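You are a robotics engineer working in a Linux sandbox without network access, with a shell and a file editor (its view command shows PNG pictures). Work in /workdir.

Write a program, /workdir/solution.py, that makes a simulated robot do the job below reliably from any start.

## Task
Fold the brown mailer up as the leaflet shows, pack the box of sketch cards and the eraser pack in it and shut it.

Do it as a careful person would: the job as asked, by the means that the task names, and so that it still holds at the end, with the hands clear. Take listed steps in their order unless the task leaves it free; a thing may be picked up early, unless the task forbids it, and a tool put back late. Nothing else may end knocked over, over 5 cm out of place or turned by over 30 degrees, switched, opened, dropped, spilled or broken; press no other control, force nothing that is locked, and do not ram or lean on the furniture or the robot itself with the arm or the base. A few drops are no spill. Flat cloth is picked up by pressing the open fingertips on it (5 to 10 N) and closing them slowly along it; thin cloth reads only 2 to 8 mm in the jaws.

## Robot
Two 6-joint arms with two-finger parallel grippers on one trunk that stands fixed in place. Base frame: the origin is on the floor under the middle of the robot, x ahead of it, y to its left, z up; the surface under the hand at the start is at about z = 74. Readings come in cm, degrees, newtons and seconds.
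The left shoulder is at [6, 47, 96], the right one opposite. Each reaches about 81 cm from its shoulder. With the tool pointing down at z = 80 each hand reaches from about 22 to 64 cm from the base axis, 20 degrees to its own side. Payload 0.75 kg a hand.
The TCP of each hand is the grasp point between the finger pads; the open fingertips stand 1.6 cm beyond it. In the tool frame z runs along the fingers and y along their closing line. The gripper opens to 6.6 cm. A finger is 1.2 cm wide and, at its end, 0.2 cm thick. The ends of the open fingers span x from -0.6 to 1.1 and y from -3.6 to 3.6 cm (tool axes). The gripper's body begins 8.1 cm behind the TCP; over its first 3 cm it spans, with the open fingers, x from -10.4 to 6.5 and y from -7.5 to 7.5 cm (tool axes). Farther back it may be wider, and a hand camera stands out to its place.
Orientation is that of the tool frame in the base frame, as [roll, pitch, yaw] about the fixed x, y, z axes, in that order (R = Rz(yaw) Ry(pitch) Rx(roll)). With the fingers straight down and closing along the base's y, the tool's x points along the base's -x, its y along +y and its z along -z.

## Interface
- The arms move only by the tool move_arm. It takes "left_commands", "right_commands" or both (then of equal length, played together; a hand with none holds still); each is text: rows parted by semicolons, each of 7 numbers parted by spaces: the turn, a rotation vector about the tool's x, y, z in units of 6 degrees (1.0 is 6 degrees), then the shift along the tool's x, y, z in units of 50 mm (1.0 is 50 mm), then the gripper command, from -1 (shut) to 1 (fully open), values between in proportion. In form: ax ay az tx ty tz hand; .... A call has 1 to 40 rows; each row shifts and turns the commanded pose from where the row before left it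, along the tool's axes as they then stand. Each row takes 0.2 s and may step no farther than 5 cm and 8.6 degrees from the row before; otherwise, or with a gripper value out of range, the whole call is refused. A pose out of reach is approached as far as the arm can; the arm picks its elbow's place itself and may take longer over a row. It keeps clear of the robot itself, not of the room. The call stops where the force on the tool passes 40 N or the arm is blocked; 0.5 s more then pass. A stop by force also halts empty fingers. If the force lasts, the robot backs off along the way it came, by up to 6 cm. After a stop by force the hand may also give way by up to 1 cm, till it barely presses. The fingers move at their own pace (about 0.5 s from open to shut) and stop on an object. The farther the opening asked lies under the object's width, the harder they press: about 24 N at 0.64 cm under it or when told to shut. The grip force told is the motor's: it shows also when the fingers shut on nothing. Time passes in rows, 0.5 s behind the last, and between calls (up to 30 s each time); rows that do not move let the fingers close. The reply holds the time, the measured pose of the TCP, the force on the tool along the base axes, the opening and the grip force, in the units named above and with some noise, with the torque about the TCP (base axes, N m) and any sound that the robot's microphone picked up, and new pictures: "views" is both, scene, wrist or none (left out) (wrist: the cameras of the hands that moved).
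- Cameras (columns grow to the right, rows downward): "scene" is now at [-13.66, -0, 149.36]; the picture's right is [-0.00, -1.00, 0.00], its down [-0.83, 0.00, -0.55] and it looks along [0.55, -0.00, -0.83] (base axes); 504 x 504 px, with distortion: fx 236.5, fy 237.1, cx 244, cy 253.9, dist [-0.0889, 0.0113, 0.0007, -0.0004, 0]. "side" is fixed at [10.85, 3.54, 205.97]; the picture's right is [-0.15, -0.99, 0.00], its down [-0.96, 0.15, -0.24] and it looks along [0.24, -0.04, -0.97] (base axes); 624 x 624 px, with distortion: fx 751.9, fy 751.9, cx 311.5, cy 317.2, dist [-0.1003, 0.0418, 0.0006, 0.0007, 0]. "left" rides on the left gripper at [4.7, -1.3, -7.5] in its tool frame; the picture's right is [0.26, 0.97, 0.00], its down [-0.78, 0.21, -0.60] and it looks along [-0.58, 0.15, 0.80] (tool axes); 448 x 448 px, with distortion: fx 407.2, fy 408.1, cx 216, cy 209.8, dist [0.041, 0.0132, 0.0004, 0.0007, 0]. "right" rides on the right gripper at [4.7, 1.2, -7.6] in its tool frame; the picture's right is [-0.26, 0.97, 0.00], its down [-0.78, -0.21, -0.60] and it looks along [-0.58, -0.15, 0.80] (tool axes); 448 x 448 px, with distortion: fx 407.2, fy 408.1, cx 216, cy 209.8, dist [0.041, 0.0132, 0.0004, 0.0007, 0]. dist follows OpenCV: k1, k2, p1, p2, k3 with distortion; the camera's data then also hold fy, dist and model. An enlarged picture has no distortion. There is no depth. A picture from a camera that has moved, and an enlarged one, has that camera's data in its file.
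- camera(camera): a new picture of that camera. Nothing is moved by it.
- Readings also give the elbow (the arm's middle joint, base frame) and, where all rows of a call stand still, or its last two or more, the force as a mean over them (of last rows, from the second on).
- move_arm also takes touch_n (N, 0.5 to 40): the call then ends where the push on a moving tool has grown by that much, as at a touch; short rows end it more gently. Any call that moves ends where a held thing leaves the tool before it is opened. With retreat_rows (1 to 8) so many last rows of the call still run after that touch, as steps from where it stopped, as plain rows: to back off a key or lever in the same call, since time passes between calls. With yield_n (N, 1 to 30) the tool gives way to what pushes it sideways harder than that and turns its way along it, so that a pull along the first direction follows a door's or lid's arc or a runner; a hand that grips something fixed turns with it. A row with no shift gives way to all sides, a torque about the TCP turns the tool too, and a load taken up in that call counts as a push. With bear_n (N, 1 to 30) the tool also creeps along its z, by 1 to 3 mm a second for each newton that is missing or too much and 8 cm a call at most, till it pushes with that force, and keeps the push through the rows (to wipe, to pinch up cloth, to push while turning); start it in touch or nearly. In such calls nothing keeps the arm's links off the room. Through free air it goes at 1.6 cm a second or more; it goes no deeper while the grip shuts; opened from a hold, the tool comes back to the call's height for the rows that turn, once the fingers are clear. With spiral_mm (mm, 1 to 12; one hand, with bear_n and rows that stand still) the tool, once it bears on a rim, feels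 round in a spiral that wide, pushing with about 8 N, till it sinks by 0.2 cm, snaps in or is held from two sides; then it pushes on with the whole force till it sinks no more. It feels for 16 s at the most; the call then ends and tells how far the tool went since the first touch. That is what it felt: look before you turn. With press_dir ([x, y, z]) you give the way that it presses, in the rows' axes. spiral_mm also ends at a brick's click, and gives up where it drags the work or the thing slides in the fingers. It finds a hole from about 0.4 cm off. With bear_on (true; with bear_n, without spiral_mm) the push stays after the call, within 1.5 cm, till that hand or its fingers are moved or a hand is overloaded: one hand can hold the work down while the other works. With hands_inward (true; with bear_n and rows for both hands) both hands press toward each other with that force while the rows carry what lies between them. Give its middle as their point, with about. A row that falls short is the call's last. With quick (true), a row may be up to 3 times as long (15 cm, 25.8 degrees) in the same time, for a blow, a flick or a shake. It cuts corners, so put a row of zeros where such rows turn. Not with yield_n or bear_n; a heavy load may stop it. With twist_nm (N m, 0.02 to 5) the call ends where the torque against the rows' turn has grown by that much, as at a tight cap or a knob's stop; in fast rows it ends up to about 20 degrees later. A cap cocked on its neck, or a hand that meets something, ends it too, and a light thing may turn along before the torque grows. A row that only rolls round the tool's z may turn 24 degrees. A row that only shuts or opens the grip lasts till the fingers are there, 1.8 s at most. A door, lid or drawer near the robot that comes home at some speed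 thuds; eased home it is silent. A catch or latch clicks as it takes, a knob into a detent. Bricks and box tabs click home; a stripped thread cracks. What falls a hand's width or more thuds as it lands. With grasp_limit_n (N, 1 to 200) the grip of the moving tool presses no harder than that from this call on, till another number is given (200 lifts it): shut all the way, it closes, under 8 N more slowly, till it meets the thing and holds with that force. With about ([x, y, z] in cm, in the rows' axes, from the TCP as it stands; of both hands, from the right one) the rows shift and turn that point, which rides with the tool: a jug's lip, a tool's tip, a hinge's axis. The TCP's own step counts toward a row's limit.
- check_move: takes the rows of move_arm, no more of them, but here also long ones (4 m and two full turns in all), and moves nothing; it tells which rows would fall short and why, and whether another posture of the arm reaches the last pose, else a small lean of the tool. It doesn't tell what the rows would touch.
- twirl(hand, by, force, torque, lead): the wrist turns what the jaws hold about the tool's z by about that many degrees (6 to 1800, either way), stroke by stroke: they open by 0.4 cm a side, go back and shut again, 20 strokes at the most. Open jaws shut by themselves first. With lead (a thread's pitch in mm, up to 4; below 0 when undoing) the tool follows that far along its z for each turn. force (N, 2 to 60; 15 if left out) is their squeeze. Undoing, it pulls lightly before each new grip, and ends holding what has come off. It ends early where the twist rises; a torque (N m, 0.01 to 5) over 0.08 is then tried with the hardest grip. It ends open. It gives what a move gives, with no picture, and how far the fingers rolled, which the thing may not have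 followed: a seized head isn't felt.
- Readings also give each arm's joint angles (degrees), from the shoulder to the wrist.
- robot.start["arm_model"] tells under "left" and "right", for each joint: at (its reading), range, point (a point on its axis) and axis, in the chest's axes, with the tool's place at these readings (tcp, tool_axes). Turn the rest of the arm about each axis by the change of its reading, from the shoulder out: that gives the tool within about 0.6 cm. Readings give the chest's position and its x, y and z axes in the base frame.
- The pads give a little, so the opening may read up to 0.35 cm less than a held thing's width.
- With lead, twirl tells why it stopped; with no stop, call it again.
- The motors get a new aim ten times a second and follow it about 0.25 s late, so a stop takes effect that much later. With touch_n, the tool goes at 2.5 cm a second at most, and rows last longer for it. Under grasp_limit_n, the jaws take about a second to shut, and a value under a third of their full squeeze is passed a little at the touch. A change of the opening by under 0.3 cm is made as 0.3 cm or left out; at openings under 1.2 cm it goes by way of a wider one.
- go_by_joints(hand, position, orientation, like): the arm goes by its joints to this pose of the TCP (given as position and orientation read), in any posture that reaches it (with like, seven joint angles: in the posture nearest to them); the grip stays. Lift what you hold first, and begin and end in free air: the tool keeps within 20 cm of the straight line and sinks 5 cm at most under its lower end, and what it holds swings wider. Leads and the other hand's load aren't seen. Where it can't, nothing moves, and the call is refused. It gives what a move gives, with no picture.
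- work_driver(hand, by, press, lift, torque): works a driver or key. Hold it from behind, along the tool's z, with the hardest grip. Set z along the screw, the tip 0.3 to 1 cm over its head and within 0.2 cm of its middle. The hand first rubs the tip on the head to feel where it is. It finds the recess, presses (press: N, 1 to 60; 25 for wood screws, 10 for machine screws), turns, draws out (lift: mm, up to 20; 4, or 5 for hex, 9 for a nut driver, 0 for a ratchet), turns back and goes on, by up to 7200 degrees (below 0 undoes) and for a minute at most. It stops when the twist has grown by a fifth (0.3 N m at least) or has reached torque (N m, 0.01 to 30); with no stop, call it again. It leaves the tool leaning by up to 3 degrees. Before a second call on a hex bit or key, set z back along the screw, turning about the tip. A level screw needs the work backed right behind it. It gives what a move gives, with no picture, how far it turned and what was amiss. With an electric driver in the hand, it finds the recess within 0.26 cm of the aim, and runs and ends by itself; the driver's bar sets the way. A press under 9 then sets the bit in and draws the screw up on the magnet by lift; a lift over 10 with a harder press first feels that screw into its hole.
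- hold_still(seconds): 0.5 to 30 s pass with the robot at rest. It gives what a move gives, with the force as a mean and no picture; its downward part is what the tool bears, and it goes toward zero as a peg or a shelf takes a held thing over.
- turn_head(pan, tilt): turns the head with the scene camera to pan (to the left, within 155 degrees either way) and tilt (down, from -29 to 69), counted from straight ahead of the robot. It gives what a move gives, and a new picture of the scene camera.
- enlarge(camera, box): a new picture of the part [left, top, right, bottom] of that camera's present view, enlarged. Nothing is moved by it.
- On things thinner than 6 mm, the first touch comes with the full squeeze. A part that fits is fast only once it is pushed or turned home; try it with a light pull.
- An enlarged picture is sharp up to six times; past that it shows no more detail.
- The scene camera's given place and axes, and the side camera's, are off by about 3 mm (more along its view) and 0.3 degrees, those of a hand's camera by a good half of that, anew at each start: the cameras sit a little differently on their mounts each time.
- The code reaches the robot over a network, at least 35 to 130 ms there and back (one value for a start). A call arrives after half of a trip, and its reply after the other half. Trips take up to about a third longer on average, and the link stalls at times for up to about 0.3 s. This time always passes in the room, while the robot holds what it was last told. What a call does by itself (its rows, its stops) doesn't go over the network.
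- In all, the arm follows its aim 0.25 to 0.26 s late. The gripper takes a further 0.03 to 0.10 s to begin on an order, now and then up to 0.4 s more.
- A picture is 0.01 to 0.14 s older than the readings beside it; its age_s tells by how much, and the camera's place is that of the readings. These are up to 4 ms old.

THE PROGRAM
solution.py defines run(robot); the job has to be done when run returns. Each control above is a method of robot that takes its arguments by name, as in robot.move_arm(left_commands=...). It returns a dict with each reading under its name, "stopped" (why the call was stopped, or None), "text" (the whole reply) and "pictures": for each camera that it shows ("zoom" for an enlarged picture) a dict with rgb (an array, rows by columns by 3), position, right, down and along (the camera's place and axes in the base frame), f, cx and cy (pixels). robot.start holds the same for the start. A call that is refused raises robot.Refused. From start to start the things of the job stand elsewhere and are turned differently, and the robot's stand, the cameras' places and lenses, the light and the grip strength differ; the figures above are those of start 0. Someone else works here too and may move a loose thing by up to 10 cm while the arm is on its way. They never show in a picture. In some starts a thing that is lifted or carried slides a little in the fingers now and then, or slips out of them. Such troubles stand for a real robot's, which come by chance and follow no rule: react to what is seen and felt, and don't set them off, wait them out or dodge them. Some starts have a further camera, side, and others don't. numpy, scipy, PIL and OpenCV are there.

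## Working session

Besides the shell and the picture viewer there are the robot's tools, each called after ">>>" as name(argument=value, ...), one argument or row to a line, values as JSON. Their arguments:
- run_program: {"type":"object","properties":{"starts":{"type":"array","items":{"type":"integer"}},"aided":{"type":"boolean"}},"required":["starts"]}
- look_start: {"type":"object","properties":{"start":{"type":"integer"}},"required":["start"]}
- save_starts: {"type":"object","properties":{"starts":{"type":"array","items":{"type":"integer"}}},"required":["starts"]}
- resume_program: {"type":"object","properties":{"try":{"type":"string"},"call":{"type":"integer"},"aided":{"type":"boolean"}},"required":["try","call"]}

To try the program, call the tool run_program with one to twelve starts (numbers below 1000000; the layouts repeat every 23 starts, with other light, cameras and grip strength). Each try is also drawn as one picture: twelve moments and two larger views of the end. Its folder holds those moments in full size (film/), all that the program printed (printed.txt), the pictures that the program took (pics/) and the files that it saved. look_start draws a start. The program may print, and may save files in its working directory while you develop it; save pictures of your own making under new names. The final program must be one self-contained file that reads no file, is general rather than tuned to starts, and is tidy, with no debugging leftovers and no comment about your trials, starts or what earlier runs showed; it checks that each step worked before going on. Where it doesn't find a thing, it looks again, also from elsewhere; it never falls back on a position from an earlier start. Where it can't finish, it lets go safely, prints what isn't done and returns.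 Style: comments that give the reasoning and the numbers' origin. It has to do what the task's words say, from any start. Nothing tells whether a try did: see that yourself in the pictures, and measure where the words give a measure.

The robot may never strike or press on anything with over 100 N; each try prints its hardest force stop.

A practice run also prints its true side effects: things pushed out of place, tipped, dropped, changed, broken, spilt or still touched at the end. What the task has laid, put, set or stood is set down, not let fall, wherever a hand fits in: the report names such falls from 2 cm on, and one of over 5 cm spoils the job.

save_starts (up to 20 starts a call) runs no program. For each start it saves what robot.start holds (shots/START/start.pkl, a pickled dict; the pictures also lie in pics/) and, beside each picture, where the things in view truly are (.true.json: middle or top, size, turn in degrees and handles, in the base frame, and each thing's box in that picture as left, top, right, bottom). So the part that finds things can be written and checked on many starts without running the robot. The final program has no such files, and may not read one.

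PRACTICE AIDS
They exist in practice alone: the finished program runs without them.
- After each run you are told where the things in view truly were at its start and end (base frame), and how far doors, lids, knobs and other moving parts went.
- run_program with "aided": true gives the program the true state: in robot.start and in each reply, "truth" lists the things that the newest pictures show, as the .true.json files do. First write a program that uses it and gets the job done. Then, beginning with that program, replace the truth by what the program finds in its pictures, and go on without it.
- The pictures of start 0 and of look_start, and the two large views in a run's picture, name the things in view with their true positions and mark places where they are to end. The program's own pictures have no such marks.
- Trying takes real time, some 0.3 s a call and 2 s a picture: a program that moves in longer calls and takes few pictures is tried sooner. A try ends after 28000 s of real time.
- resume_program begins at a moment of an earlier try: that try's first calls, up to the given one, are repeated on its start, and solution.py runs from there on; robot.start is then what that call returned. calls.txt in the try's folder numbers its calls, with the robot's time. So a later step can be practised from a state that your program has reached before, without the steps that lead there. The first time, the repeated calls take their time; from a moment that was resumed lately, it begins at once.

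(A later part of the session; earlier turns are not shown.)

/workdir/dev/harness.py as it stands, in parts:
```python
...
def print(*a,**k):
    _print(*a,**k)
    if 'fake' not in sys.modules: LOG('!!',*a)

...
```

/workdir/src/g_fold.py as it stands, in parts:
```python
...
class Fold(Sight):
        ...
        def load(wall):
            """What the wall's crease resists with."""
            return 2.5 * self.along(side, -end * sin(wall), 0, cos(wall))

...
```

View /workdir/runs/105_start41/film.png

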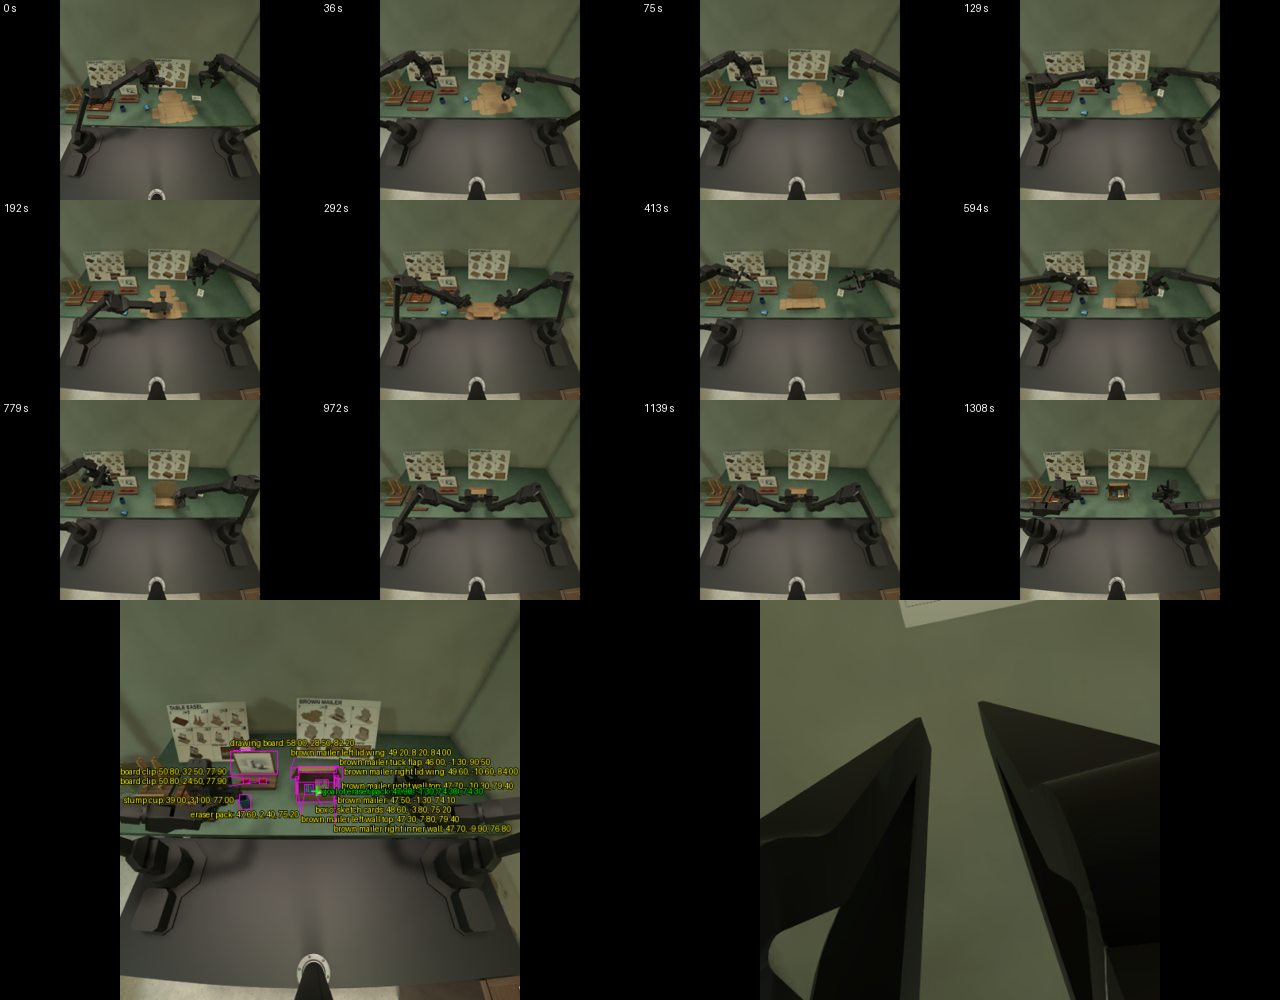

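```bash
cd /workdir; python3 - <<'EOF'
import pickle,glob
for d in sorted(glob.glob('/workdir/runs/09[28]*_*')+glob.glob('/workdir/runs/087*_*')+glob.glob('/workdir/runs/10[15]*_*')):
    try: fh=open(d+'/data2.pkl','rb')
    except FileNotFoundError: continue
    R=[]
    try:
        while True: R.append(pickle.load(fh))
    except EOFError: pass
    for k,x in enumerate(R):
        if x['kind']=='look' and x['angles']['wing',1]>40:
            y=R[min(k+1,len(R)-1)]; t=y['truth']; a=x['angles']; p=[r for r in R[:k] if r['kind']=='look'][-1]['angles']
            print(d[-12:],'model back %.0f/%.0f front %.0f lid(before) %.0f | lid %.0f tuck %.0f |'%(p['back'],a['back'],a['front'],p['lid'],a['lid'],a['tuck']),' '.join('%s=%.1f%s'%(k if isinstance(k,str) else k[0]+'lr'[k[1]<0],t[k]['now'],'' if y['fresh'][k]>=y['n']-2 else '?') for k in ['lid','tuck','back',('wing',1),('wing',-1),('rim',1),('rim',-1)] if k in t)); break
EOF
grep -n "SET_TIME =" src/*.py; grep "LOOK" runs/105_start41/log.txt | cut -c1-150 | sed -n 4,24p; sed -n '/^def fit_mailer/,/^def /p' src/d_w_fit.py
```

```text
/087_start52 model back 91/91 front 92 lid(before) -2 | lid 26 tuck 50 | lid=26.7 tuck=47.0 back=90.8 wingl=77.7 wingr=77.7 riml=80.0 rimr=80.5
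/087_start75 model back 90/90 front 92 lid(before) 0 | lid 26 tuck 54 | lid=26.5 tuck=47.1 back=91.0 wingl=77.7 wingr=77.7 riml=79.9 rimr=79.9
/087_start76 model back 88/88 front 92 lid(before) 5 | lid 30 tuck 42 | lid=25.7 tuck=45.8 back=90.6 wingl=76.7 wingr=76.8 riml=80.5 rimr=79.7
/087_start77 model back 89/89 front 93 lid(before) 0 | lid 29 tuck 61 | lid=26.5 tuck=44.0 back=90.9 wingl=77.6 wingr=77.6 riml=80.6 rimr=79.8
/087_start79 model back 88/88 front 91 lid(before) 5 | lid 29 tuck 66 | lid=25.8 tuck=49.2 back=90.6 wingl=76.9 wingr=76.9 riml=79.6 rimr=79.4
/087_start92 model back 91/92 front 92 lid(before) 0 | lid 27 tuck 46 | lid=27.0 tuck=46.6 back=91.3 wingl=80.2 wingr=80.1 riml=79.5 rimr=80.2
/087_start93 model back 90/90 front 92 lid(before) 0 | lid 26 tuck 48 | lid=27.1 tuck=43.6 back=90.3 wingl=77.5 wingr=77.6 riml=80.5 rimr=80.1
/087_start96 model back 90/90 front 91 lid(before) 0 | lid 27 tuck 50 | lid=26.9 tuck=48.9 back=90.6 wingl=77.6 wingr=77.6 riml=79.9 rimr=80.0
092_start100 model back 90/90 front 92 lid(before) 0 | lid 26 tuck 51 | lid=26.8 tuck=48.5 back=90.2 wingl=77.3 wingr=77.3 riml=80.6 rimr=80.0
092_start101 model back 90/90 front 93 lid(before) 0 | lid 26 tuck 50 | lid=26.7 tuck=46.6 back=90.9 wingl=77.8 wingr=77.8 riml=79.6 rimr=79.9
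092_start103 model back 90/90 front 92 lid(before) 0 | lid 26 tuck 50 | lid=26.8 tuck=44.9 back=90.8 wingl=77.8 wingr=77.8 riml=79.7 rimr=79.8
092_start116 model back 90/90 front 92 lid(before) 0 | lid 27 tuck 50 | lid=27.1 tuck=43.6 back=90.5 wingl=77.7 wingr=77.7 riml=80.6 rimr=80.2
092_start119 model back 90/90 front 92 lid(before) 0 | lid 30 tuck 40 | lid=27.7 tuck=45.6 back=91.1 wingl=80.4 wingr=80.4 riml=79.8 rimr=79.8
/092_start94 model back 88/88 front 92 lid(before) 1 | lid 30 tuck 42 | lid=26.7 tuck=43.8 back=90.7 wingl=77.6 wingr=77.6 riml=80.0 rimr=80.0
/092_start95 model back 88/88 front 91 lid(before) 2 | lid 30 tuck 48 | lid=25.7 tuck=47.3 back=90.5 wingl=76.7 wingr=76.7 riml=79.8 rimr=79.9
/092_start97 model back 90/90 front 92 lid(before) 0 | lid 27 tuck 47 | lid=26.8 tuck=44.2 back=90.5 wingl=77.5 wingr=77.5 riml=79.9 rimr=79.8
098_start139 model back 86/86 front 92 lid(before) 4 | lid 30 tuck 48 | lid=25.0 tuck=47.5 back=90.5 wingl=76.2 wingr=76.1 riml=79.5 rimr=81.0
098_start142 model back 87/87 front 92 lid(before) 5 | lid 30 tuck 44 | lid=26.3 tuck=43.8 back=90.0 wingl=76.7 wingr=76.7 riml=79.9 rimr=80.1
/098_start35 model back 88/88 front 92 lid(before) 2 | lid 30 tuck 44 | lid=26.0 tuck=47.2 back=90.5 wingl=76.9 wingr=76.8 riml=79.8 rimr=80.1
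/098_start41 model back 90/90 front 92 lid(before) 0 | lid 27 tuck 50 | lid=27.1 tuck=43.4 back=90.4 wingl=77.7 wingr=77.7 riml=79.5 rimr=80.0
/098_start43 model back 90/89 front 91 lid(before) 0 | lid 30 tuck 44 | lid=26.5 tuck=46.5 back=91.0 wingl=77.6 wingr=77.6 riml=80.2 rimr=80.0
/098_start44 model back 90/90 front 94 lid(before) 0 | lid 26 tuck 52 | lid=26.2 tuck=47.6 back=91.0 wingl=77.4 wingr=77.4 riml=80.8 rimr=79.6
/098_start45 model back 90/90 front 92 lid(before) 1 | lid 30 tuck 6 | lid=26.5 tuck=51.0 back=90.5 wingl=77.2 wingr=77.2 riml=80.5 rimr=80.3
/101_start41 model back 92/92 front 92 lid(before) -4 | lid 27 tuck 49 | lid=29.5 tuck=45.0 back=90.7 wingl=81.5 wingr=81.3 riml=79.5 rimr=80.1
/101_start45 model back 88/88 front 91 lid(before) 5 | lid 30 tuck 44 | lid=26.4 tuck=43.9 back=90.0 wingl=76.7 wingr=76.7 riml=80.8 rimr=80.9
/105_start41 model back 86/86 front 92 lid(before) 5 | lid 31 tuck 67 | lid=26.6 tuck=43.7 back=89.7 wingl=75.2 wingr=75.2 riml=89.7 rimr=89.5
/105_start45 model back 90/90 front 91 lid(before) -1 | lid 26 tuck 52 | lid=26.0 tuck=49.4 back=89.7? wingl=75.3 wingr=50.9 riml=89.9 rimr=91.7
/105_start48 model back 89/89 front 92 lid(before) 2 | lid 30 tuck 42 | lid=26.6 tuck=43.6 back=91.2 wingl=76.4 wingr=76.5 riml=90.0 rimr=89.4
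/105_start57 model back 89/89 front 92 lid(before) 2 | lid 30 tuck 40 | lid=26.3 tuck=44.3 back=91.0 wingl=75.7 wingr=76.0 riml=91.0 rimr=89.8
src/g_fold.py:7:SET_TIME = 14           # seconds for which a crease is held
LOOK #74 t142 (35.32 -7.85 2.3) err (0.05 -0.02 -0.1) tilt 0 misfit [0.6] 
LOOK #81 t155 (34.53 -6.18 0.7) err (0.04 -0.06 -0.2) tilt 0 misfit [0.7] 
LOOK #105 t238 (35.64 -5.90 -6.5) err (0.09 -0.05 -0.2) tilt 0 misfit [0.6] back=66 BEl=0 BEr=3
LOOK #112 t257 (34.43 -5.57 -0.8) err (0.07 -0.06 0.2) tilt 0 misfit [0.1] 
LOOK #123 t302 (33.68 -5.43 -0.4) err (0.14 -0.10 0.0) tilt 0 misfit [2.7] back=95 BEl=-18 BEr=-14
LOOK #130 t321 (38.75 -5.53 -0.4) err (0.11 -0.10 -0.0) tilt 0 misfit [0.2] 
LOOK #154 t400 (38.35 -5.43 2.1) err (0.08 -0.10 -0.0) tilt 0 misfit [0.5] front=74 FEl=0 FEr=2
LOOK #166 t454 (38.43 -8.53 -0.7) err (-0.02 -0.05 0.2) tilt 0 misfit [1.3] front=91 tuck=-8/-0 FEl=-20 FEr=-18
LOOK #187 t514 (38.80 -8.25 -1.7) err (-0.05 -0.02 0.0) tilt 0 misfit [1.3] front=86 FEl=92 BEl=96
LOOK #210 t582 (38.93 -8.32 -0.8) err (-0.10 -0.09 0.3) tilt 0 misfit [0.9] FEr=94 BEr=96
LOOK #223 t615 (38.86 -8.43 -1.2) err (0.03 -0.05 -0.0) tilt 0 misfit [0.5] front=90 Oul=36 Inl=7/1
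LOOK #242 t665 (39.08 -8.18 -1.5) err (-0.06 -0.06 0.1) tilt 0 misfit [0.1] tuck=0 Oul=89 Inl=95 Wgl=2 Wgr=2
LOOK #249 t687 (39.05 -8.11 -1.7) err (-0.10 -0.08 0.2) tilt 0 misfit [0.2] Oul=89 Inl=92
LOOK #264 t719 (38.80 -7.89 -1.7) err (-0.04 -0.07 -0.3) tilt 0 misfit [1.3] Our=37 Inr=4
LOOK #281 t764 (38.91 -8.03 -1.7) err (-0.05 -0.09 -0.4) tilt 0 misfit [0.3] Wgl=7 Our=90 Inr=94/99 BEr=97/90
LOOK #287 t783 (38.80 -8.10 -1.6) err (-0.14 -0.06 -0.4) tilt 0 misfit [0.3] Our=89 Inr=90
LOOK #296 t800 (39.61 -5.68 -2.4) err (-0.12 -0.04 -0.2) tilt 0 misfit [0.2] 
LOOK #312 t838 (39.64 -5.69 -2.5) err (-0.08 -0.04 -0.3) tilt 0 misfit [0.5] 
LOOK #330 t875 (39.64 -5.69 -2.5) err (-0.08 -0.04 -0.3) tilt 0 misfit [0.3] 
LOOK #345 t924 (39.68 -5.69 -1.7) err (-0.17 -0.05 0.3) tilt 0 misfit [0.9] lid=5/0 tuck=58 Wgl=4 Wgr=3
LOOK #358 t976 (47.75 -1.68 -0.1) err (-0.11 -0.13 0.0) tilt 0 misfit [0.4] lid=31 tuck=67/44 Wgl=79/75 Wgr=78
def fit_mailer(evidence, M, expected, creases):
    """The mailer's pose and angles. The creases named may have any angle, the others have changed little."""
    def score(M, angles):
        """Where the picture cannot tell, as for a hidden panel, the expected angle wins."""
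        doubts = [(0.06 if name in creases else 0.25) * min(abs(angles[name] - expected[name]), 25) for name in CREASES]
        return mailer_score(evidence, M, angles) - sum(doubts)

    def variants(angles, name, stride):
        """The narrow rim shows too little; it is taken to bend as much as the inner wall."""
        names = [name, ("rim", name[1])] if name[0] == "inner" else [name]
        return [{**angles, **dict.fromkeys(names, a)} for a in range(-32 if "ear" in name[0] else 0, 106, stride)]

    def refine(M, angles, names, stride):
        x, best = climb(lambda x: score(moved(M, x), {**angles, **dict(zip(names, x[3:]))}),
                        [0, 0, 0] + [angles[name] for name in names],
                        stride * np.array([0.07, 0.07, 0.2] + [1] * len(names)), 2)
        return moved(M, x), {**angles, **dict(zip(names, x[3:]))}, best

    def scan(M, angles):
        """Try the first crease over its whole range, each time with the best angles for the others."""
        evidence.soften(1.5)
        states = variants(angles, creases[0], 5)
        for name in creases[1:]:
            states = [max(variants(state, name, 8), key=partial(score, M)) for state in states]
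        states = sorted(states, key=partial(score, M))[-4:] + [angles]
        return max((refine(M, state, creases, 4) for state in states), key=lambda fit: fit[2])[:2]

    angles = expected
    for _ in range(3):
        M, before = fit_pose(evidence, M, angles)[0], angles
        if creases:
            M, angles = scan(M, angles)
        if max(abs(angles[name] - before[name]) for name in CREASES) < 12:
            break
    for blur, stride in ((1.5, 3), (0.6, 1)):
        evidence.soften(blur)
        M, angles, _ = refine(M, angles, [name for name in CREASES if name[0] != "rim"], stride)
    return M, angles


CORNERS = np.array([(a, b, c) for a in (-0.5, 0.5) for b in (-0.5, 0.5) for c in (0, 1)])
# A box's four sides and its top, each wound round its outward normal.
FACES = np.array([(0, 1, 3, 2), (4, 6, 7, 5), (0, 4, 5, 1), (2, 3, 7, 6), (1, 5, 7, 3)])


def faces_of(A, size, eye):
```

```bash
cd /workdir; grep -n "force on the tool" -B12 -A8 runs/105_start45/log.txt | cut -c1-200 | head -50
```

```text
127-  #135 leave:929<set_wall | l -7.0 35.6 30.5 lag 0.5 -0.1 -0.5 F -0 -1 -2 o3.46 | r -6.6 -18.6 30.1 lag 0.1 0.1 -0.1 F -1 0 -2 o3.48
128-LOOK #136 t380 (38.39 -8.68 -0.2) err (-0.14 0.02 0.0) tilt 0 misfit [0.9] front=92 FEl=-20 FEr=-12
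129-saved s4 call 136 t 380.0
130-==== stage 5
131-  #137 come:936<hold | r -2.0 -3.2 1.4 lag 0.3 0.0 0.0 F -0 1 3 o0.00
132-  #139 hold:964<hold_floor | r -1.8 -3.1 0.4 lag 0.1 -0.1 -0.1 F -4 -3 22 o0.00
133-FOLLOW (38.39 -8.68 -0.2) (38.58 -8.50 -0.2) err (-0.14 -0.06 0.3)
134-  #141 come:936<fold_ear | l -11.4 15.0 5.9 lag -0.2 0.2 -0.3 F -3 1 2 o4.47
135-  #142 fold_ear:1502<fold_ears | l -12.1 11.8 2.1 lag -0.2 -0.1 0.1 F -2 2 2 o4.47
136-  #143 sweep:1497<fold_ear | l -4.6 9.5 1.9 lag -0.3 -0.2 0.2 F -3 4 2 o5.41
137-  #144 sweep:1497<fold_ear | l -5.0 7.1 2.9 lag -0.4 -0.4 0.2 F -3 4 2 o2.34
138-   keys ['stopped', 'text', 't', "left joints allow a turn about the tool's z of", 'chest position', 'chest axes', 'head pan, tilt', 'stops so far', 'stopped in row 1 (right hand)', 'truth', 'pict
139:   >> stopped in row 1 (right hand): the force on the tool passed its limit at 40 N (the readings are from after the stop); the commanded pose is now the measured one
140-  #145 fold_ear:1508<fold_ears | l -5.2 7.0 2.9 lag 0.0 0.0 0.0 F -2 1 0 o0.49
141:!! Looking again, as a move was cut short: stopped in row 1 (right hand): the force on the tool passed its limit at 40 N (the readings are from after the stop); the commanded pose is now the measu
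142-  #146 withdraw:992<fold_ears | l -5.2 6.9 3.0 lag -0.1 0.1 -0.1 F 2 -2 0 o1.51
143-  #147 withdraw:992<fold_ears | l -4.9 11.2 7.4 lag -0.2 -0.0 -0.3 F 3 -3 -4 o1.48
144-  #148 withdraw:992<fold_ears | l -5.3 11.5 20.4 lag 0.2 -0.3 -0.4 F -0 1 -3 o1.48
145-  #149 leave:929<withdraw | l -7.0 35.6 30.3 lag 0.3 -0.1 -0.3 F -1 -0 -2 o1.48
146-  #150 withdraw:992<fold_ears | r -0.6 -2.3 2.9 lag -1.2 -1.0 -2.3 F 1 1 -1 o0.99
147-  #151 withdraw:992<fold_ears | r -1.7 -4.8 8.3 lag -0.9 -0.7 -2.2 F 3 3 -3 o0.99
148-  #152 withdraw:992<fold_ears | r -2.3 -5.7 22.2 lag -0.4 0.2 -2.2 F -1 -0 -2 o0.99
149-  #153 leave:929<withdraw | r -6.9 -18.9 31.6 lag 0.4 0.4 -1.6 F 2 1 0 o0.99
```

```bash
cd /workdir; ls src dev; cat src/j_job.py; diff src/j_job.py /tmp/src_v3/j_job.py; diff src/g_fold.py /tmp/src_v3/g_fold.py
```

```text
dev:
an1.py
an2.py
an3.py
an4.py
an5.py
brief.sh
cal.pkl
clicks.py
cover.py
data.py
dry.py
dry_all.py
easel.py
exp_lid.py
exp_pack.py
exp_shut.py
fake.py
final.sh
flatfit.py
harness.py
lay2.py
layouts.py
lib0.py
lib1.py
lid.sh
log.sh
mk.sh
model.py
mont.py
plan.py
rect.py
show.py
sub.py
topmap.py
vt.py

src:
a_geom.py
b_model.py
c_arm.py
d_vision.py
d_w_fit.py
e_setup.py
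f_sight.py
g_fold.py
h_pack.py
i_lid.py
j_job.py
z_run.py
# ---------------------------------------------------------------------------
# The job, in the leaflet's order
# ---------------------------------------------------------------------------

WORK_X = 39.5           # here the hands clear both the robot's plate and the easel
BACK_X = 33.5           # here the lid, laid over toward the robot, just clears the plate
SHUTTING_PLACE = flat_pose(47.5, -1.5, TABLE, 0)        # leaves the wrists room between the box and the robot


class Job(Lid):
    """Chooses each step by the shape that the mailer is seen in."""

    def until(self, done, step, creases=(), tries=7):
        """Repeat a step till a new look shows it done; creases are those that it may have moved."""
        for _ in range(tries):
            if done():
                return
            try:
                step()
            except Trouble as trouble:
                print("Looking again, as %s." % trouble)
                self.withdraw()
            self.look(creases)
        if not done():
            raise Trouble("a step did not work in %d tries" % tries)

    def station(self, x):
        """The mailer square to the robot, at the distance x."""
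        return flat_pose(x, self.lane, TABLE, 0)

    def bring(self, goal):
        """Get the mailer square to the robot, where both hands have room; tells whether it had to be moved."""
        def there():
            """After an arm has run out of room, the first check allows only about what a drag leaves."""
            shift, slew = (0.8, 2.5) if self.arms.cramped else (1.6, 4.5)
            self.arms.cramped = False
            return norm(self.M[:3, 3] - goal[:3, 3]) < shift and abs(yaw_of(self.M)) < slew

        before = self.M
        self.until(there, lambda: self.drag(goal), tries=4)
        return self.M is not before

    def clear_away(self, item):
        def waits():
            self.find(item)
            A, B = item.pose, self.waiting_place(item)
            return norm(A[:2, 3] - B[:2, 3]) < 3 and not item.on_edge

        self.until(waits, lambda: self.set_aside(item), tries=9)

    def stand_wall(self, name):
        """Raise a wall at one place and set it at another; both hands can take it from 55 degrees on."""
        first, then = ((self.station(self.first_x), self.station(BACK_X)) if name == "back"
                       else (self.station(WORK_X), self.folding_place))

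        def step():
            self.bring(first if self.angles[name] < 50 or norm((self.M - then)[:3, 3]) > 1.6 else then)
            if self.angles[name] >= 55:
                return self.set_wall(name, then)
            if self.angles[name] < 6:
                self.pry_ear(RIGHT, name)
            self.raise_wall(RIGHT, name)

        self.until(lambda: self.angles[name] > 85, step, [name] + [(name + " ear", s) for s in SIDES])

    def fold_ears(self, side):
        def open_ears():
            return [name for name in END if self.angles[name + " ear", side] < 78]

        def step():
            self.bring(self.folding_place)
            self.hold_floor(-side)
            for name in open_ears():
                self.follow()           # an ear's long lever may turn the tray about the finger that holds it
                self.fold_ear(side, name)
            self.unhold(-side)

        self.until(lambda: not open_ears(), step, [(name + " ear", side) for name in END])

    def lock_side(self, side):
        """From 27 degrees on, a side wall's edge is high enough for the hand that rolls it."""
        presses, clicks = 0, self.arms.clicks

        def rolled():
            return self.locked(side) and self.angles["rim", side] + self.angles["inner", side] > 165

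        def home():
            """Each of the two tabs clicks as it takes; where that was not heard, the rim is pressed once more."""
            return rolled() and presses >= (1 if self.arms.clicks >= clicks + 2 else 2)

        def step():
            nonlocal presses
            self.bring(self.folding_place)
            if rolled():
                self.press_rim(side)
                presses += 1
            else:
                (self.lift_side if self.angles["outer", side] < 27 else self.roll_side)(side)

        self.until(home, step, [("outer", side), ("inner", side)], tries=9)

    def pack_item(self, item):
        def packed():
            self.find(item)
            u, v, _ = apply(inv(self.M) @ item.pose, CORNERS * item.size).T
            # It has to lie flat, and clear of where the wings and the flap come down.
            return not item.on_edge and np.abs(v).max() < 8.0 and -4.8 < u.min() and u.max() < 6.4

        def step():
            if self.bring(self.station(WORK_X)):
                self.find(item)         # it may have gone along
            self.pack(item)

        self.until(packed, step)

    def shut(self):
        def wings_held():
            return self.angles["lid"] > 18 and min(self.angles["wing", s] for s in SIDES) > 65

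        def flap_inside():
            u, _, w = folded("tuck", self.angles, 27.3, 0)      # its tip
            return u > -HALF_U - 0.6 and w < 4.8

        def step():
            if flap_inside():
                self.press_again(RIGHT)
            elif wings_held():
                self.bring(SHUTTING_PLACE)
                # Beyond 62 degrees the flap can no longer swing in over the front wall.
                (self.raise_lid if self.angles["lid"] > 62 else self.tuck_in)(RIGHT)
            elif self.angles["tuck"] < 35:
                self.bring(self.station(WORK_X))
                self.bend_flap(RIGHT)
            else:
                if norm(self.M[:3, 3] - SHUTTING_PLACE[:3, 3]) > 2:
                    self.bring(self.station(WORK_X))
                self.wings_in(SHUTTING_PLACE)

        self.until(lambda: self.angles["lid"] > 87 and flap_inside(), step,
                   ["lid", "tuck"] + [("wing", s) for s in SIDES], tries=9)

    def prepare(self):
        self.calibrate()
        self.survey()
        # The work stays on the robot's middle line, or right of it where the easel stands near. The left hand can
        # follow it by 5.5 cm, and by 3 more where it leans out, as it does to fold the ears and the side walls.
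        self.lane, more = np.clip(self.easel_y - 34, -5.5, 0), np.clip(self.easel_y - 28.5, -3, 0)
        self.folding_place = shifted(self.station(WORK_X), [more / 3, more, 0])
        self.first_x = float(np.clip(self.M[0, 3] + 1, 32.5, 34))       # the flat lid must stop short of the leaflet

    def stages(self):
        """The things are first taken out of the way: they lie where the hands have to work."""
        items = make_items()
        return ([("finding the mailer", self.prepare)]
                + [("setting %s aside" % item.name, partial(self.clear_away, item)) for item in items]
                + [("standing the %s wall up" % name, partial(self.stand_wall, name)) for name in ("back", "front")]
                + [("folding the %s ears in" % NAME[s], partial(self.fold_ears, s)) for s in SIDES]
                + [("rolling the %s wall in" % NAME[s], partial(self.lock_side, s)) for s in SIDES]
                + [("packing %s" % item.name, partial(self.pack_item, item)) for item in items]
                + [("shutting the lid", self.shut)])


82,90d81
<         presses, clicks = 0, self.arms.clicks
< 
<         def rolled():
<             return self.locked(side) and self.angles["rim", side] + self.angles["inner", side] > 165
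< 
<         def home():
<             """Each of the two tabs clicks as it takes; where that was not heard, the rim is pressed once more."""
<             return rolled() and presses >= (1 if self.arms.clicks >= clicks + 2 else 2)
< 
92d82
<             nonlocal presses
94,98c84,88
<             if rolled():
<                 self.press_rim(side)
<                 presses += 1
<             else:
<                 (self.lift_side if self.angles["outer", side] < 27 else self.roll_side)(side)
---
>             (self.lift_side if self.angles["outer", side] < 27 else self.roll_side)(side)
> 
>         def seat():
>             self.hold_rim(side, -2, 8.95)
>             self.unhold(side)
100c90,95
<         self.until(home, step, [("outer", side), ("inner", side)], tries=9)
---
>         before = self.arms.clicks
>         self.until(lambda: self.locked(side) and self.angles["rim", side] + self.angles["inner", side] > 165,
>                    step, [("outer", side), ("inner", side)])
>         # Each of the two tabs clicks as it takes; one that has only entered its slot needs a press on the rim.
>         with contextlib.suppress(Trouble):      # a click may go unheard, and the wall is seen to stand
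>             self.until(lambda: self.arms.clicks >= before + 2, seat, tries=2)
314,319d313
<     def press_rim(self, side):
<         """Press the tabs a last millimetre into their slots; an upright hand bears on the rim's inner edge."""
<         self.hold(side, self.place(side, -3, 8.85, RIM_TOP, aim(side, 0, -20, 78)), force=12)
<         self.unhold(side)
<         self.angles.update({("rim", side): 87, ("inner", side): 93})
< 
```

```bash
cd /workdir; cat src/i_lid.py; cat src/e_setup.py
```

```text
# ---------------------------------------------------------------------------
# Shutting the lid. Wings and tuck flap are bent no more than needed, since it
# is their spring against the walls that keeps the lid down.
# ---------------------------------------------------------------------------

def leaning(back):
    """A left hand whose fingers close along u; it leans out, away from the hand that holds the box."""
    return turn(Y, back) @ aim(LEFT, np.interp(back, (-25, 0), (14, 24)), 0, -90)


class Lid(Pack):
    """Folds the tuck flap and the wings, and shuts the lid."""

    def bend_flap(self, side):
        """Pinch the tuck flap by its end and turn it in; from 118 degrees it springs back to half of that."""
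        first, peak = self.angles["tuck"], 118

        @noted(self, lambda bend: {"tuck": bend})
        def at(bend):
            F = panel_frames({**self.angles, "tuck": bend})["tuck"]
            return self.M @ mirrored(side, F @ pose([TUCK_U + 2.5, 6.0, CARD / 2], edgewise(1, 35)))

        self.hold_rim(-side, -2, 8.95)
        self.come({side: [at(first) @ pose(-7 * Z), at(first) @ pose(-4 * Z)]}, 3.5)
        self.arms.move({side: at(first)}, speed=1.2)
        self.pinch(side)
        self.arms.move({side: [at(b) for b in steps(first, peak) + steps(peak, 58)]}, speed=0.8)
        self.arms.move({}, grip={side: 3}, rest=1)
        self.leave({side: [at(58) @ pose(-7 * Z)]})
        self.unhold(-side)
        self.angles["tuck"] = 57

    def wings_in(self, goal):
        """Pinch both wings, turn them in and lower the lid by them, till the side walls keep them in.

        At a lid angle of 58 degrees the fingers are just above the walls; let go, the lid rises to about 30.
        """
        wing, lid, low = ("wing", LEFT), self.angles["lid"], 58
        bent = {s: self.angles["wing", s] for s in SIDES}

        @noted(self, lambda side, bend, lid: {("wing", side): bend, "lid": lid})
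        def at(side, bend, lid):
            tip = folded(wing, {**self.angles, "lid": lid, wing: bend}, 18.7, WING_V + 3.0)
            F = panel_frames({**self.angles, "lid": lid, wing: min(bend, 85)})[wing]      # the hands must not meet
            return self.M @ mirrored(side, pose(tip, F[:3, :3] @ edgewise(-1, -53 - 0.25 * lid)))

        self.come({s: [at(s, bent[s], lid) @ pose(-7 * Z), at(s, bent[s], lid) @ pose(-4 * Z)] for s in SIDES}, 3.5)
        self.arms.move({s: at(s, bent[s], lid) for s in SIDES}, speed=1.2)
        self.pinch(*SIDES)
        self.M = goal           # the wrists need room between the box and the robot
        self.arms.move({s: at(s, bent[s], 0) for s in SIDES}, speed=0.6)
        self.arms.move({s: [at(s, b, 0) for b in np.linspace(bent[s], 92, 11)] for s in SIDES}, speed=0.6)
        self.expect_card(*SIDES)
        lids = steps(0, low)
        # The lid's crease resists more the farther it is bent.
        loads = [-np.interp(a, (0, 20, 50), (0, 2, 4)) * self.along(LEFT, cos(a + 22), 0, sin(a + 22)) for a in lids]
        self.arms.move({s: [at(s, 92, a) for a in lids] for s in SIDES}, push={s: loads for s in SIDES}, speed=0.6)
        self.robot.hold_still(seconds=SET_TIME)
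        self.arms.move({}, push={s: 0 * Z for s in SIDES})
        self.arms.move({}, grip={s: 1.6 for s in SIDES}, rest=1)
        out = {s: at(s, 92, low) @ pose(-3.5 * Z) for s in SIDES}
        self.leave({s: [out[s], shifted(out[s], self.along(s, 0, 6, 2))] for s in SIDES})
        self.angles.update({"lid": 30, "tuck": 48, **{("wing", s): 79 for s in SIDES}})

    def spots(self, lid, bend, radius):
        """Where the two fingers touch the outer faces of lid and flap."""
        angles = {**self.angles, "lid": lid, "tuck": bend}
        return folded("lid", angles, TUCK_U - 3, 2, -CARD / 2), folded("tuck", angles, TUCK_U + radius, 2, -CARD / 2)

    def on_lid(self, side, lid, opening=5.5):
        """The hand with one finger on the lid and the other clear in front of the box."""
        T = pose(self.spots(lid, 90, 3)[0], leaning(np.interp(lid, (73, 80, 90), (-22, -15, -12))))
        return self.M @ mirrored(side, finger(T, opening, X))

    def tuck_in(self, side):
        """Take the corner between lid and flap in the fingers, steer the flap behind the front wall and press down.

        The flap's tip passes the wall's top at a lid angle of 67 degrees, and has to be bent by 101 then;
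        a bend of 118 leaves the finger 1 cm to spare.
        """
        lid, bend, hand = self.angles["lid"], self.angles["tuck"], self.arms[side]
        level = max(52, lid)            # here the flap still swings clear of the wall
        trim = np.zeros(3)

        def gap(*state):
            return min(6.2, norm(np.subtract(*self.spots(*state))))

        @noted(self, lambda lid, bend, radius: {"lid": lid, "tuck": bend})
        def at(*state):
            A, B = self.spots(*state)
            lean = min(np.interp(state[0], (30, 52), (-6, 4)), np.degrees(np.arctan2(B[2] - A[2], A[0] - B[0])))
            return shifted(self.M @ mirrored(side, finger(pose(B, leaning(lean)), gap(*state), -X)), trim)

        def go(states, inward, down):
            """The creases' resistance varies, so the hand's miss is made good in the next move."""
            self.arms.move({side: [at(*p) for p in states]}, grip={side: [gap(*p) for p in states]},
                           push={side: self.along(side, inward, 0, -down)}, speed=0.5)
            self.expect_at(side, within=2)
            trim[:] = np.clip(hand.lag, [0, 0, -0.3], [0.8, 0, 1.2])

        start = at(lid, bend, 1.2)
        self.come({side: [shifted(start, 3.5 * Z), shifted(start, 1.2 * Z)]}, gap(lid, bend, 1.2))
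        self.arms.move({side: [start, start]}, push={side: [0 * Z, -3 * Z]}, speed=0.5)
        go([(a, bend + 25, 1.2) for a in steps(lid, level, 7)], 0, 3)       # the finger's push bends the flap on
        level = min(62, level + 7 * trim[2])        # a hand that is 1 cm low has the lid 7 degrees farther down
        self.angles.update({"lid": level, "tuck": bend + 18, **{("wing", s): 88 for s in SIDES}})
        self.hold_rim(-side, -0.5, 9.15)        # only now is the lid low enough for the other hand
        self.follow()
        go([(level, bend + 22, 2.4), (level, bend + 22, 3.4)], 0, 2)
        go([(level, b, 3.4) for b in steps(bend + 22, 118, 8)], 1.8, 2)
        go([(a, 118, 3.4) for a in steps(level, 64, 5)], 1, 3.5)
        go([(a, 114, 3.4) for a in steps(64, 73, 4)], 0, 5.5)
        # The flap's finger rises before it opens, or it would catch on the front wall.
        self.arms.move({side: [shifted(self.on_lid(side, 73, opening), trim * Z) for opening in (3.8, 5.5)]},
                       grip={side: [3.8, 5.5]}, speed=0.5)
        self.press_lid(side, 73)
        self.unhold(-side)
        self.unhold(side)

    def press_lid(self, side, first):
        """Press the lid home from the angle first, and keep it there till its crease has set."""
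        lids = steps(first, 90, 6)
        self.arms.move({side: [self.on_lid(side, a) for a in lids]}, speed=0.4, rest=2,
                       push={side: [-np.interp(a, (80, 90), (5, 9)) * Z for a in lids]})
        self.angles.update({"lid": 90, "tuck": 90})
        self.expect_at(side, within=1.3)
        self.robot.hold_still(seconds=SET_TIME)

    def raise_lid(self, side):
        """The flap has come down outside the front wall: hook the shut fingers under its edge and lift the lid by it.

        The flap straightens under the load; the wings' friction keeps the lid where it is left.
        """
        top, R = 46, aim(side, 50, 0, 0)

        @noted(self, lambda lid, *more: {"lid": lid, "tuck": 10})
        def at(lid, v=5.5):
            """Leaning as they do, the fingers meet the flap's edge 2.5 cm above their tips."""
            u, _, w = folded("tuck", {**self.angles, "lid": lid, "tuck": 10}, TUCK_U + 2.4, 0)
            return self.place(side, u, v, w - 2.5, R)

        under = self.place(side, -HALF_U - 2, 5.5, 2.5, R)
        self.hold_rim(-side, -0.5, 9.15)
        self.come({side: [shifted(under, self.along(side, 0, 7, 9)), shifted(under, self.along(side, 0, 5, 1))]}, 0)
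        self.arms.move({side: [under] + [at(a) for a in steps(max(80, self.angles["lid"]), top, 7)]}, speed=0.6)
        self.leave({side: [at(top + 12, 10), at(top + 12, 13)]}, speed=1.5)
        self.unhold(-side)
        self.angles.update({"lid": top + 4, "tuck": 45})

    def press_again(self, side):
        """The flap is in, but the lid stands proud."""
        start = self.on_lid(side, self.angles["lid"])
        self.come({side: [shifted(start, 5 * Z), shifted(start, 1.2 * Z)]}, 5.5)
        self.press_lid(side, self.angles["lid"])
        self.unhold(side)


# ---------------------------------------------------------------------------
# Getting about, and calibrating on the flat blank
# ---------------------------------------------------------------------------

HEAD = 0                # stands for the scene camera, as a side does for a hand's camera
ENOUGH_EDGE = 80        # points on the blank's edge that make a view worth using: some 28 cm of it


class Setup:
    """What is known of the robot and the mailer, and the motions that all steps share."""

    def __init__(self, robot):
        self.robot = robot
        self.arms = Arms(robot)
        self.M = None                   # the mailer's pose
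        self.angles = {name: 0.0 for name in PANELS if name != "floor"}     # its creases' angles
        self.latched = set()            # the sides whose walls were felt to be home
        self.head_fix = np.eye(4)       # the scene camera's true pose in the frame of its given one
        self.palettes = {}              # by camera

    def place(self, side, u, v, w, R):
        """A hand pose in the mailer's frame; v counts toward the given side."""
        return self.M @ pose([u, side * v, w], R)

    def along(self, side, u, v, w):
        """A vector in the mailer's frame; v counts toward the given side."""
        return self.M[:3, :3] @ [u, side * v, w]

    def parked(self, side):
        """Here a hand hides nothing of the work from the scene camera."""
        return pose([32, side * 27, 104], aim(side, 10, 0, -60))

    def park(self, *sides):
        self.arms.move({s: self.arms[s].swing(self.parked(s)) for s in sides or SIDES})

    def leave(self, ways, **options):
        """Go by some waypoints to the parking places, without turning the hands further."""
        self.arms.move({s: way + [pose(self.parked(s)[:3, 3], way[-1][:3, :3])] for s, way in ways.items()}, **options)

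    def come(self, ways, opening):
        """Turn each hand at its parking place, then go through its waypoints, which lie in free air."""
        self.arms.settle(*ways)
        turns = {s: self.arms[s].swing(pose(self.parked(s)[:3, 3], ways[s][0][:3, :3])) for s in ways}
        count = max(map(len, turns.values()))
        self.arms.move({s: turns[s] + turns[s][-1:] * (count - len(turns[s])) + ways[s] for s in ways},
                       grip={s: opening for s in ways}, free=True)
        for _ in range(2):          # an arm that is stretched far sags more, which each further move makes good in part
            low = [s for s in ways if norm(self.arms[s].lag) > 0.75]
            if low:
                self.arms.move({s: self.arms[s].goal for s in low}, free=True)
        self.expect_at(*ways)
        self.expect_unmoved()

    def expect_at(self, *sides, within=1.0):
        """In free air a hand ends within 4 mm of its goal; one that is much farther off has met something."""
        for s in sides:
            if norm(self.arms[s].lag) > within:
                raise Trouble("the %s hand did not get where it was meant to" % NAME[s])

    def pinch(self, *sides):
        """Shut the fingers on a panel."""
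        self.arms.move({}, grip={s: 0 for s in sides}, rest=2)
        self.expect_card(*sides)

    def expect_card(self, *sides):
        """The board reads a little thinner than it is, or thicker while it lies askew; empty fingers read 0."""
        if not all(0.1 < self.arms[s].width < 1.0 for s in sides):
            raise Trouble("a hand has no hold of the board")

    def hold(self, side, T, opening=0.0, force=14):
        """Hold the mailer down with the fingertips at T; the friction of 14 N outweighs what folding takes."""
        self.come({side: [shifted(T, 9 * Z), shifted(T, 1.2 * Z)]}, opening)
        self.arms.move({side: [T, T]}, push={side: [0 * Z, -force * Z]}, speed=0.6)
        self.expect_at(side)

    def hold_rim(self, side, u, v):
        """Hold the box down on a side wall; the fingers come in from outside, past the wing."""
        T = self.place(side, u, v, RIM_TOP, aim(side, 20, -3, 90))
        self.come({side: [shifted(T, self.along(side, 0, 4, 6)), shifted(T, self.along(side, 0, 1, 1))]}, 0)
        self.arms.move({side: [shifted(T, 0.6 * Z), T, T]}, push={side: [0 * Z, 0 * Z, -15 * Z]}, speed=0.5)
        self.expect_at(side)

    def unhold(self, side):
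        T = self.arms[side].goal
        self.leave({side: [T, shifted(T, 1.2 * Z), shifted(T, 8 * Z - 3 * T[:3, 2])]}, push={side: 0 * Z})

    def withdraw(self):
        """After a mishap: stop pushing, let go, back out and park; a hand that holds the mailer down goes last."""
        if self.arms.carrying:
            with contextlib.suppress(Trouble):
                self.lower_load()
        for s in sorted(SIDES, key=lambda s: norm(self.arms[s].push)):
            hand = self.arms[s]
            if norm(hand.now[:3, 3] - self.parked(s)[:3, 3]) < 3:
                continue
            T, loose = hand.now, min(OPEN, hand.width + 1)
            out = T @ pose(-6 * Z)
            up = shifted(out, max(0, TABLE + 20 - out[2, 3]) * Z)       # over the open lid
            for way, grip in (([T, T], [hand.opening, loose]), (out, loose), (up, loose)):
                with contextlib.suppress(Trouble):
                    self.arms.move({s: way}, grip={s: grip}, push={s: 0 * Z}, speed=1.2, grasp_limit_n=200)
            with contextlib.suppress(Trouble):
                self.leave({s: [hand.goal]})
        self.park()
        self.arms.settle(*SIDES)

    def lower_load(self):
        """Lower a carried thing till it rests on something, unless it has left the fingers."""
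        hand, self.arms.carrying = self.arms[self.arms.carrying], None
        while hand.width > 3 and hand.lag[2] > -0.5 and hand.goal[2, 3] > TABLE + 0.7:
            self.arms.move({hand.side: shifted(hand.goal, -0.6 * Z)}, rest=1)

    def zoom(self, points, margin):
        """An enlarged scene picture of some points, with a margin in cm round them."""
        px = self.head.project(np.reshape(points, (-1, 3)))
        low, high = px.min(0), px.max(0)
        half = (high - low).max() / 2 + margin * self.head.f[0] / 92        # the work is some 92 cm from the camera
        half = np.clip(half, self.head.size / 12, self.head.size / 2)       # more than six times shows no more
        x, y = np.clip((low + high) / 2, half, self.head.size - half)
        box = [int(round(n)) for n in (x - half, y - half, x + half, y + half)]
        view = View(self.robot.enlarge(camera="scene", box=box)["pictures"]["zoom"])
        view.pose = view.given @ self.head_fix
        return view

    def overview(self):
        """A picture of all the table that the hands can reach."""
        return self.zoom([47, 0, TABLE], 56)

    def hand_view(self, side, reply=None):
        """The picture of a hand's camera from a reply, or a new one, with the camera's true pose."""
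        hand = self.arms[side]
        reply = reply or self.robot.camera(camera=hand.name)
        view = View(reply["pictures"][hand.name])
        view.q, view.on_hand = hand.q_read, inv(hand.reading) @ view.given
        view.pose = hand.now @ view.on_hand @ hand.mount
        return view

    def find_blank(self):
        """Clear the view and seek the flat blank's outline; where it is not seen, turn the head and look wider."""
        self.arms.move({s: shifted(self.arms[s].now, max(0, TABLE + 26 - self.arms[s].now[2, 3]) * Z) for s in SIDES},
                       grip={s: OPEN for s in SIDES})
        self.park()
        self.arms.settle(*SIDES)
        for tilt, margin in ((54, 42), (62, 56), (44, 56)):
            self.head = View(self.robot.turn_head(pan=0, tilt=tilt)["pictures"]["scene"])
            view = self.zoom([42, 0, TABLE], margin)
            card = from_above(view, Palette(view).card(view))
            self.M, score = seek(card, [outline for _, outline in OUTLINES], range(-90, 91, 3))
            if score > 0.6:
                return
        raise Trouble("the flat mailer was not found")

    def measure_blank(self):
        """Refine the flat blank's pose in a scene picture; returns the view and the edges found in it."""
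        view = self.zoom(apply(self.M, [7, 0, 0]), 25)
        P, px, n = blank_edges(view, self.M, slide=15)
        if len(P) > ENOUGH_EDGE:
            fit = least_squares(lambda x: ((view.project(apply(moved(self.M, x), P)) - px) * n).sum(1), np.zeros(3),
                                loss="cauchy")
            self.M = moved(self.M, fit.x)
        return view, (P, px, n)

    def hand_shots(self, side):
        """Views of the blank, with its edges in them, from six postures that differ as much as the work's will."""
        shots = []
        for u, v, height, out, back, spin in (
                (2, 9, 21, 8, -5, 25), (4, 6, 15, 32, -12, -25), (1, 5, 22, 5, 0, -55),
                (0, 6, 12, 15, -22, -95), (-2, 8, 17, 20, 8, -140), (2, 9, 14, 5, 20, -100)):
            R = aim(side, out, back, spin)
            look = R @ [-0.58, 0, 0.8]          # the camera's axis; it sits 4.7 beside and 9.1 behind the fingertips
            target = self.M[:3, 3] + [u, side * v, 0]
            target[1] = side * max(side * target[1], 3)
            tip = target + look * (height + 8) / look[2] - R @ [4.7, 0, -9.1]
            tip[:2] = np.clip(tip[0], 26, 44), side * np.clip(side * tip[1], 0, 20)     # short of the easel
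            view = self.hand_view(side, self.arms.move({side: pose(tip, R)}, free=True, views="wrist"))
            edges = blank_edges(view, self.M, slide=70)         # a hand may truly stand 10 degrees off its reading
            if len(edges[0]) > ENOUGH_EDGE:
                shots.append((view, edges))
        self.park(side)
        return shots

    def calibrate(self):
        """Find the arms' joint offsets and the cameras' true poses from their views of the flat blank.

        The readings alone put the fingertips up to 2 cm off; after this, hands and cameras agree to about 2 mm.
        """
        for _ in range(3):
            self.find_blank()
            self.measure_blank()
            before, shots = self.M, {s: self.hand_shots(s) for s in SIDES}
            view, edges = self.measure_blank()
            shots[HEAD] = [(view, edges)]
            unmoved = len(edges[0]) > ENOUGH_EDGE and norm(self.M - before) < 0.2
            if unmoved and min(len(shots[s]) for s in SIDES) >= 3:
                break
        else:
            raise Trouble("the cameras got no steady view of the flat mailer")
        # The unknowns: the blank's pose, the scene camera's, and for each arm six offsets and its camera's pose.
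        part = {HEAD: slice(3, 9), LEFT: slice(9, 21), RIGHT: slice(21, 33)}
        # How far off each unknown is likely to be: the cameras as specified, the wrist's joints by some degrees.
        spread = np.r_[.3, .3, .6, .3, .3, .3, np.tile([1, .3, .3, 3, 3, 3, .15, .15, .4, .2, .2, .2], 2)]

        def misses(x):
            out = [x[3:] / spread]
            for s, views in shots.items():
                y = x[part[s]]
                for view, (P, px, n) in views:
                    camera = view.given if s == HEAD else self.arms[s].forward(view.q + y[:6]) @ view.on_hand
                    seen = view.pixels(apply(inv(camera @ nudge(y[-6:])) @ moved(self.M, x), P[::2]))
                    out.append(0.3 * ((seen - px[::2]) * n[::2]).sum(1))        # neighbours share their errors
            return np.concatenate(out)

        x = least_squares(misses, least_squares(misses, np.zeros(33), max_nfev=12).x, loss="soft_l1", max_nfev=12).x
        self.M, self.head_fix = moved(self.M, x), nudge(x[part[HEAD]])
        for s in SIDES:
            self.arms[s].offsets, self.arms[s].mount = x[part[s]][:6], nudge(x[part[s]][6:])
        self.palettes = {s: Palette(max(views, key=lambda shot: len(shot[1][0]))[0]) for s, views in shots.items()}
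```

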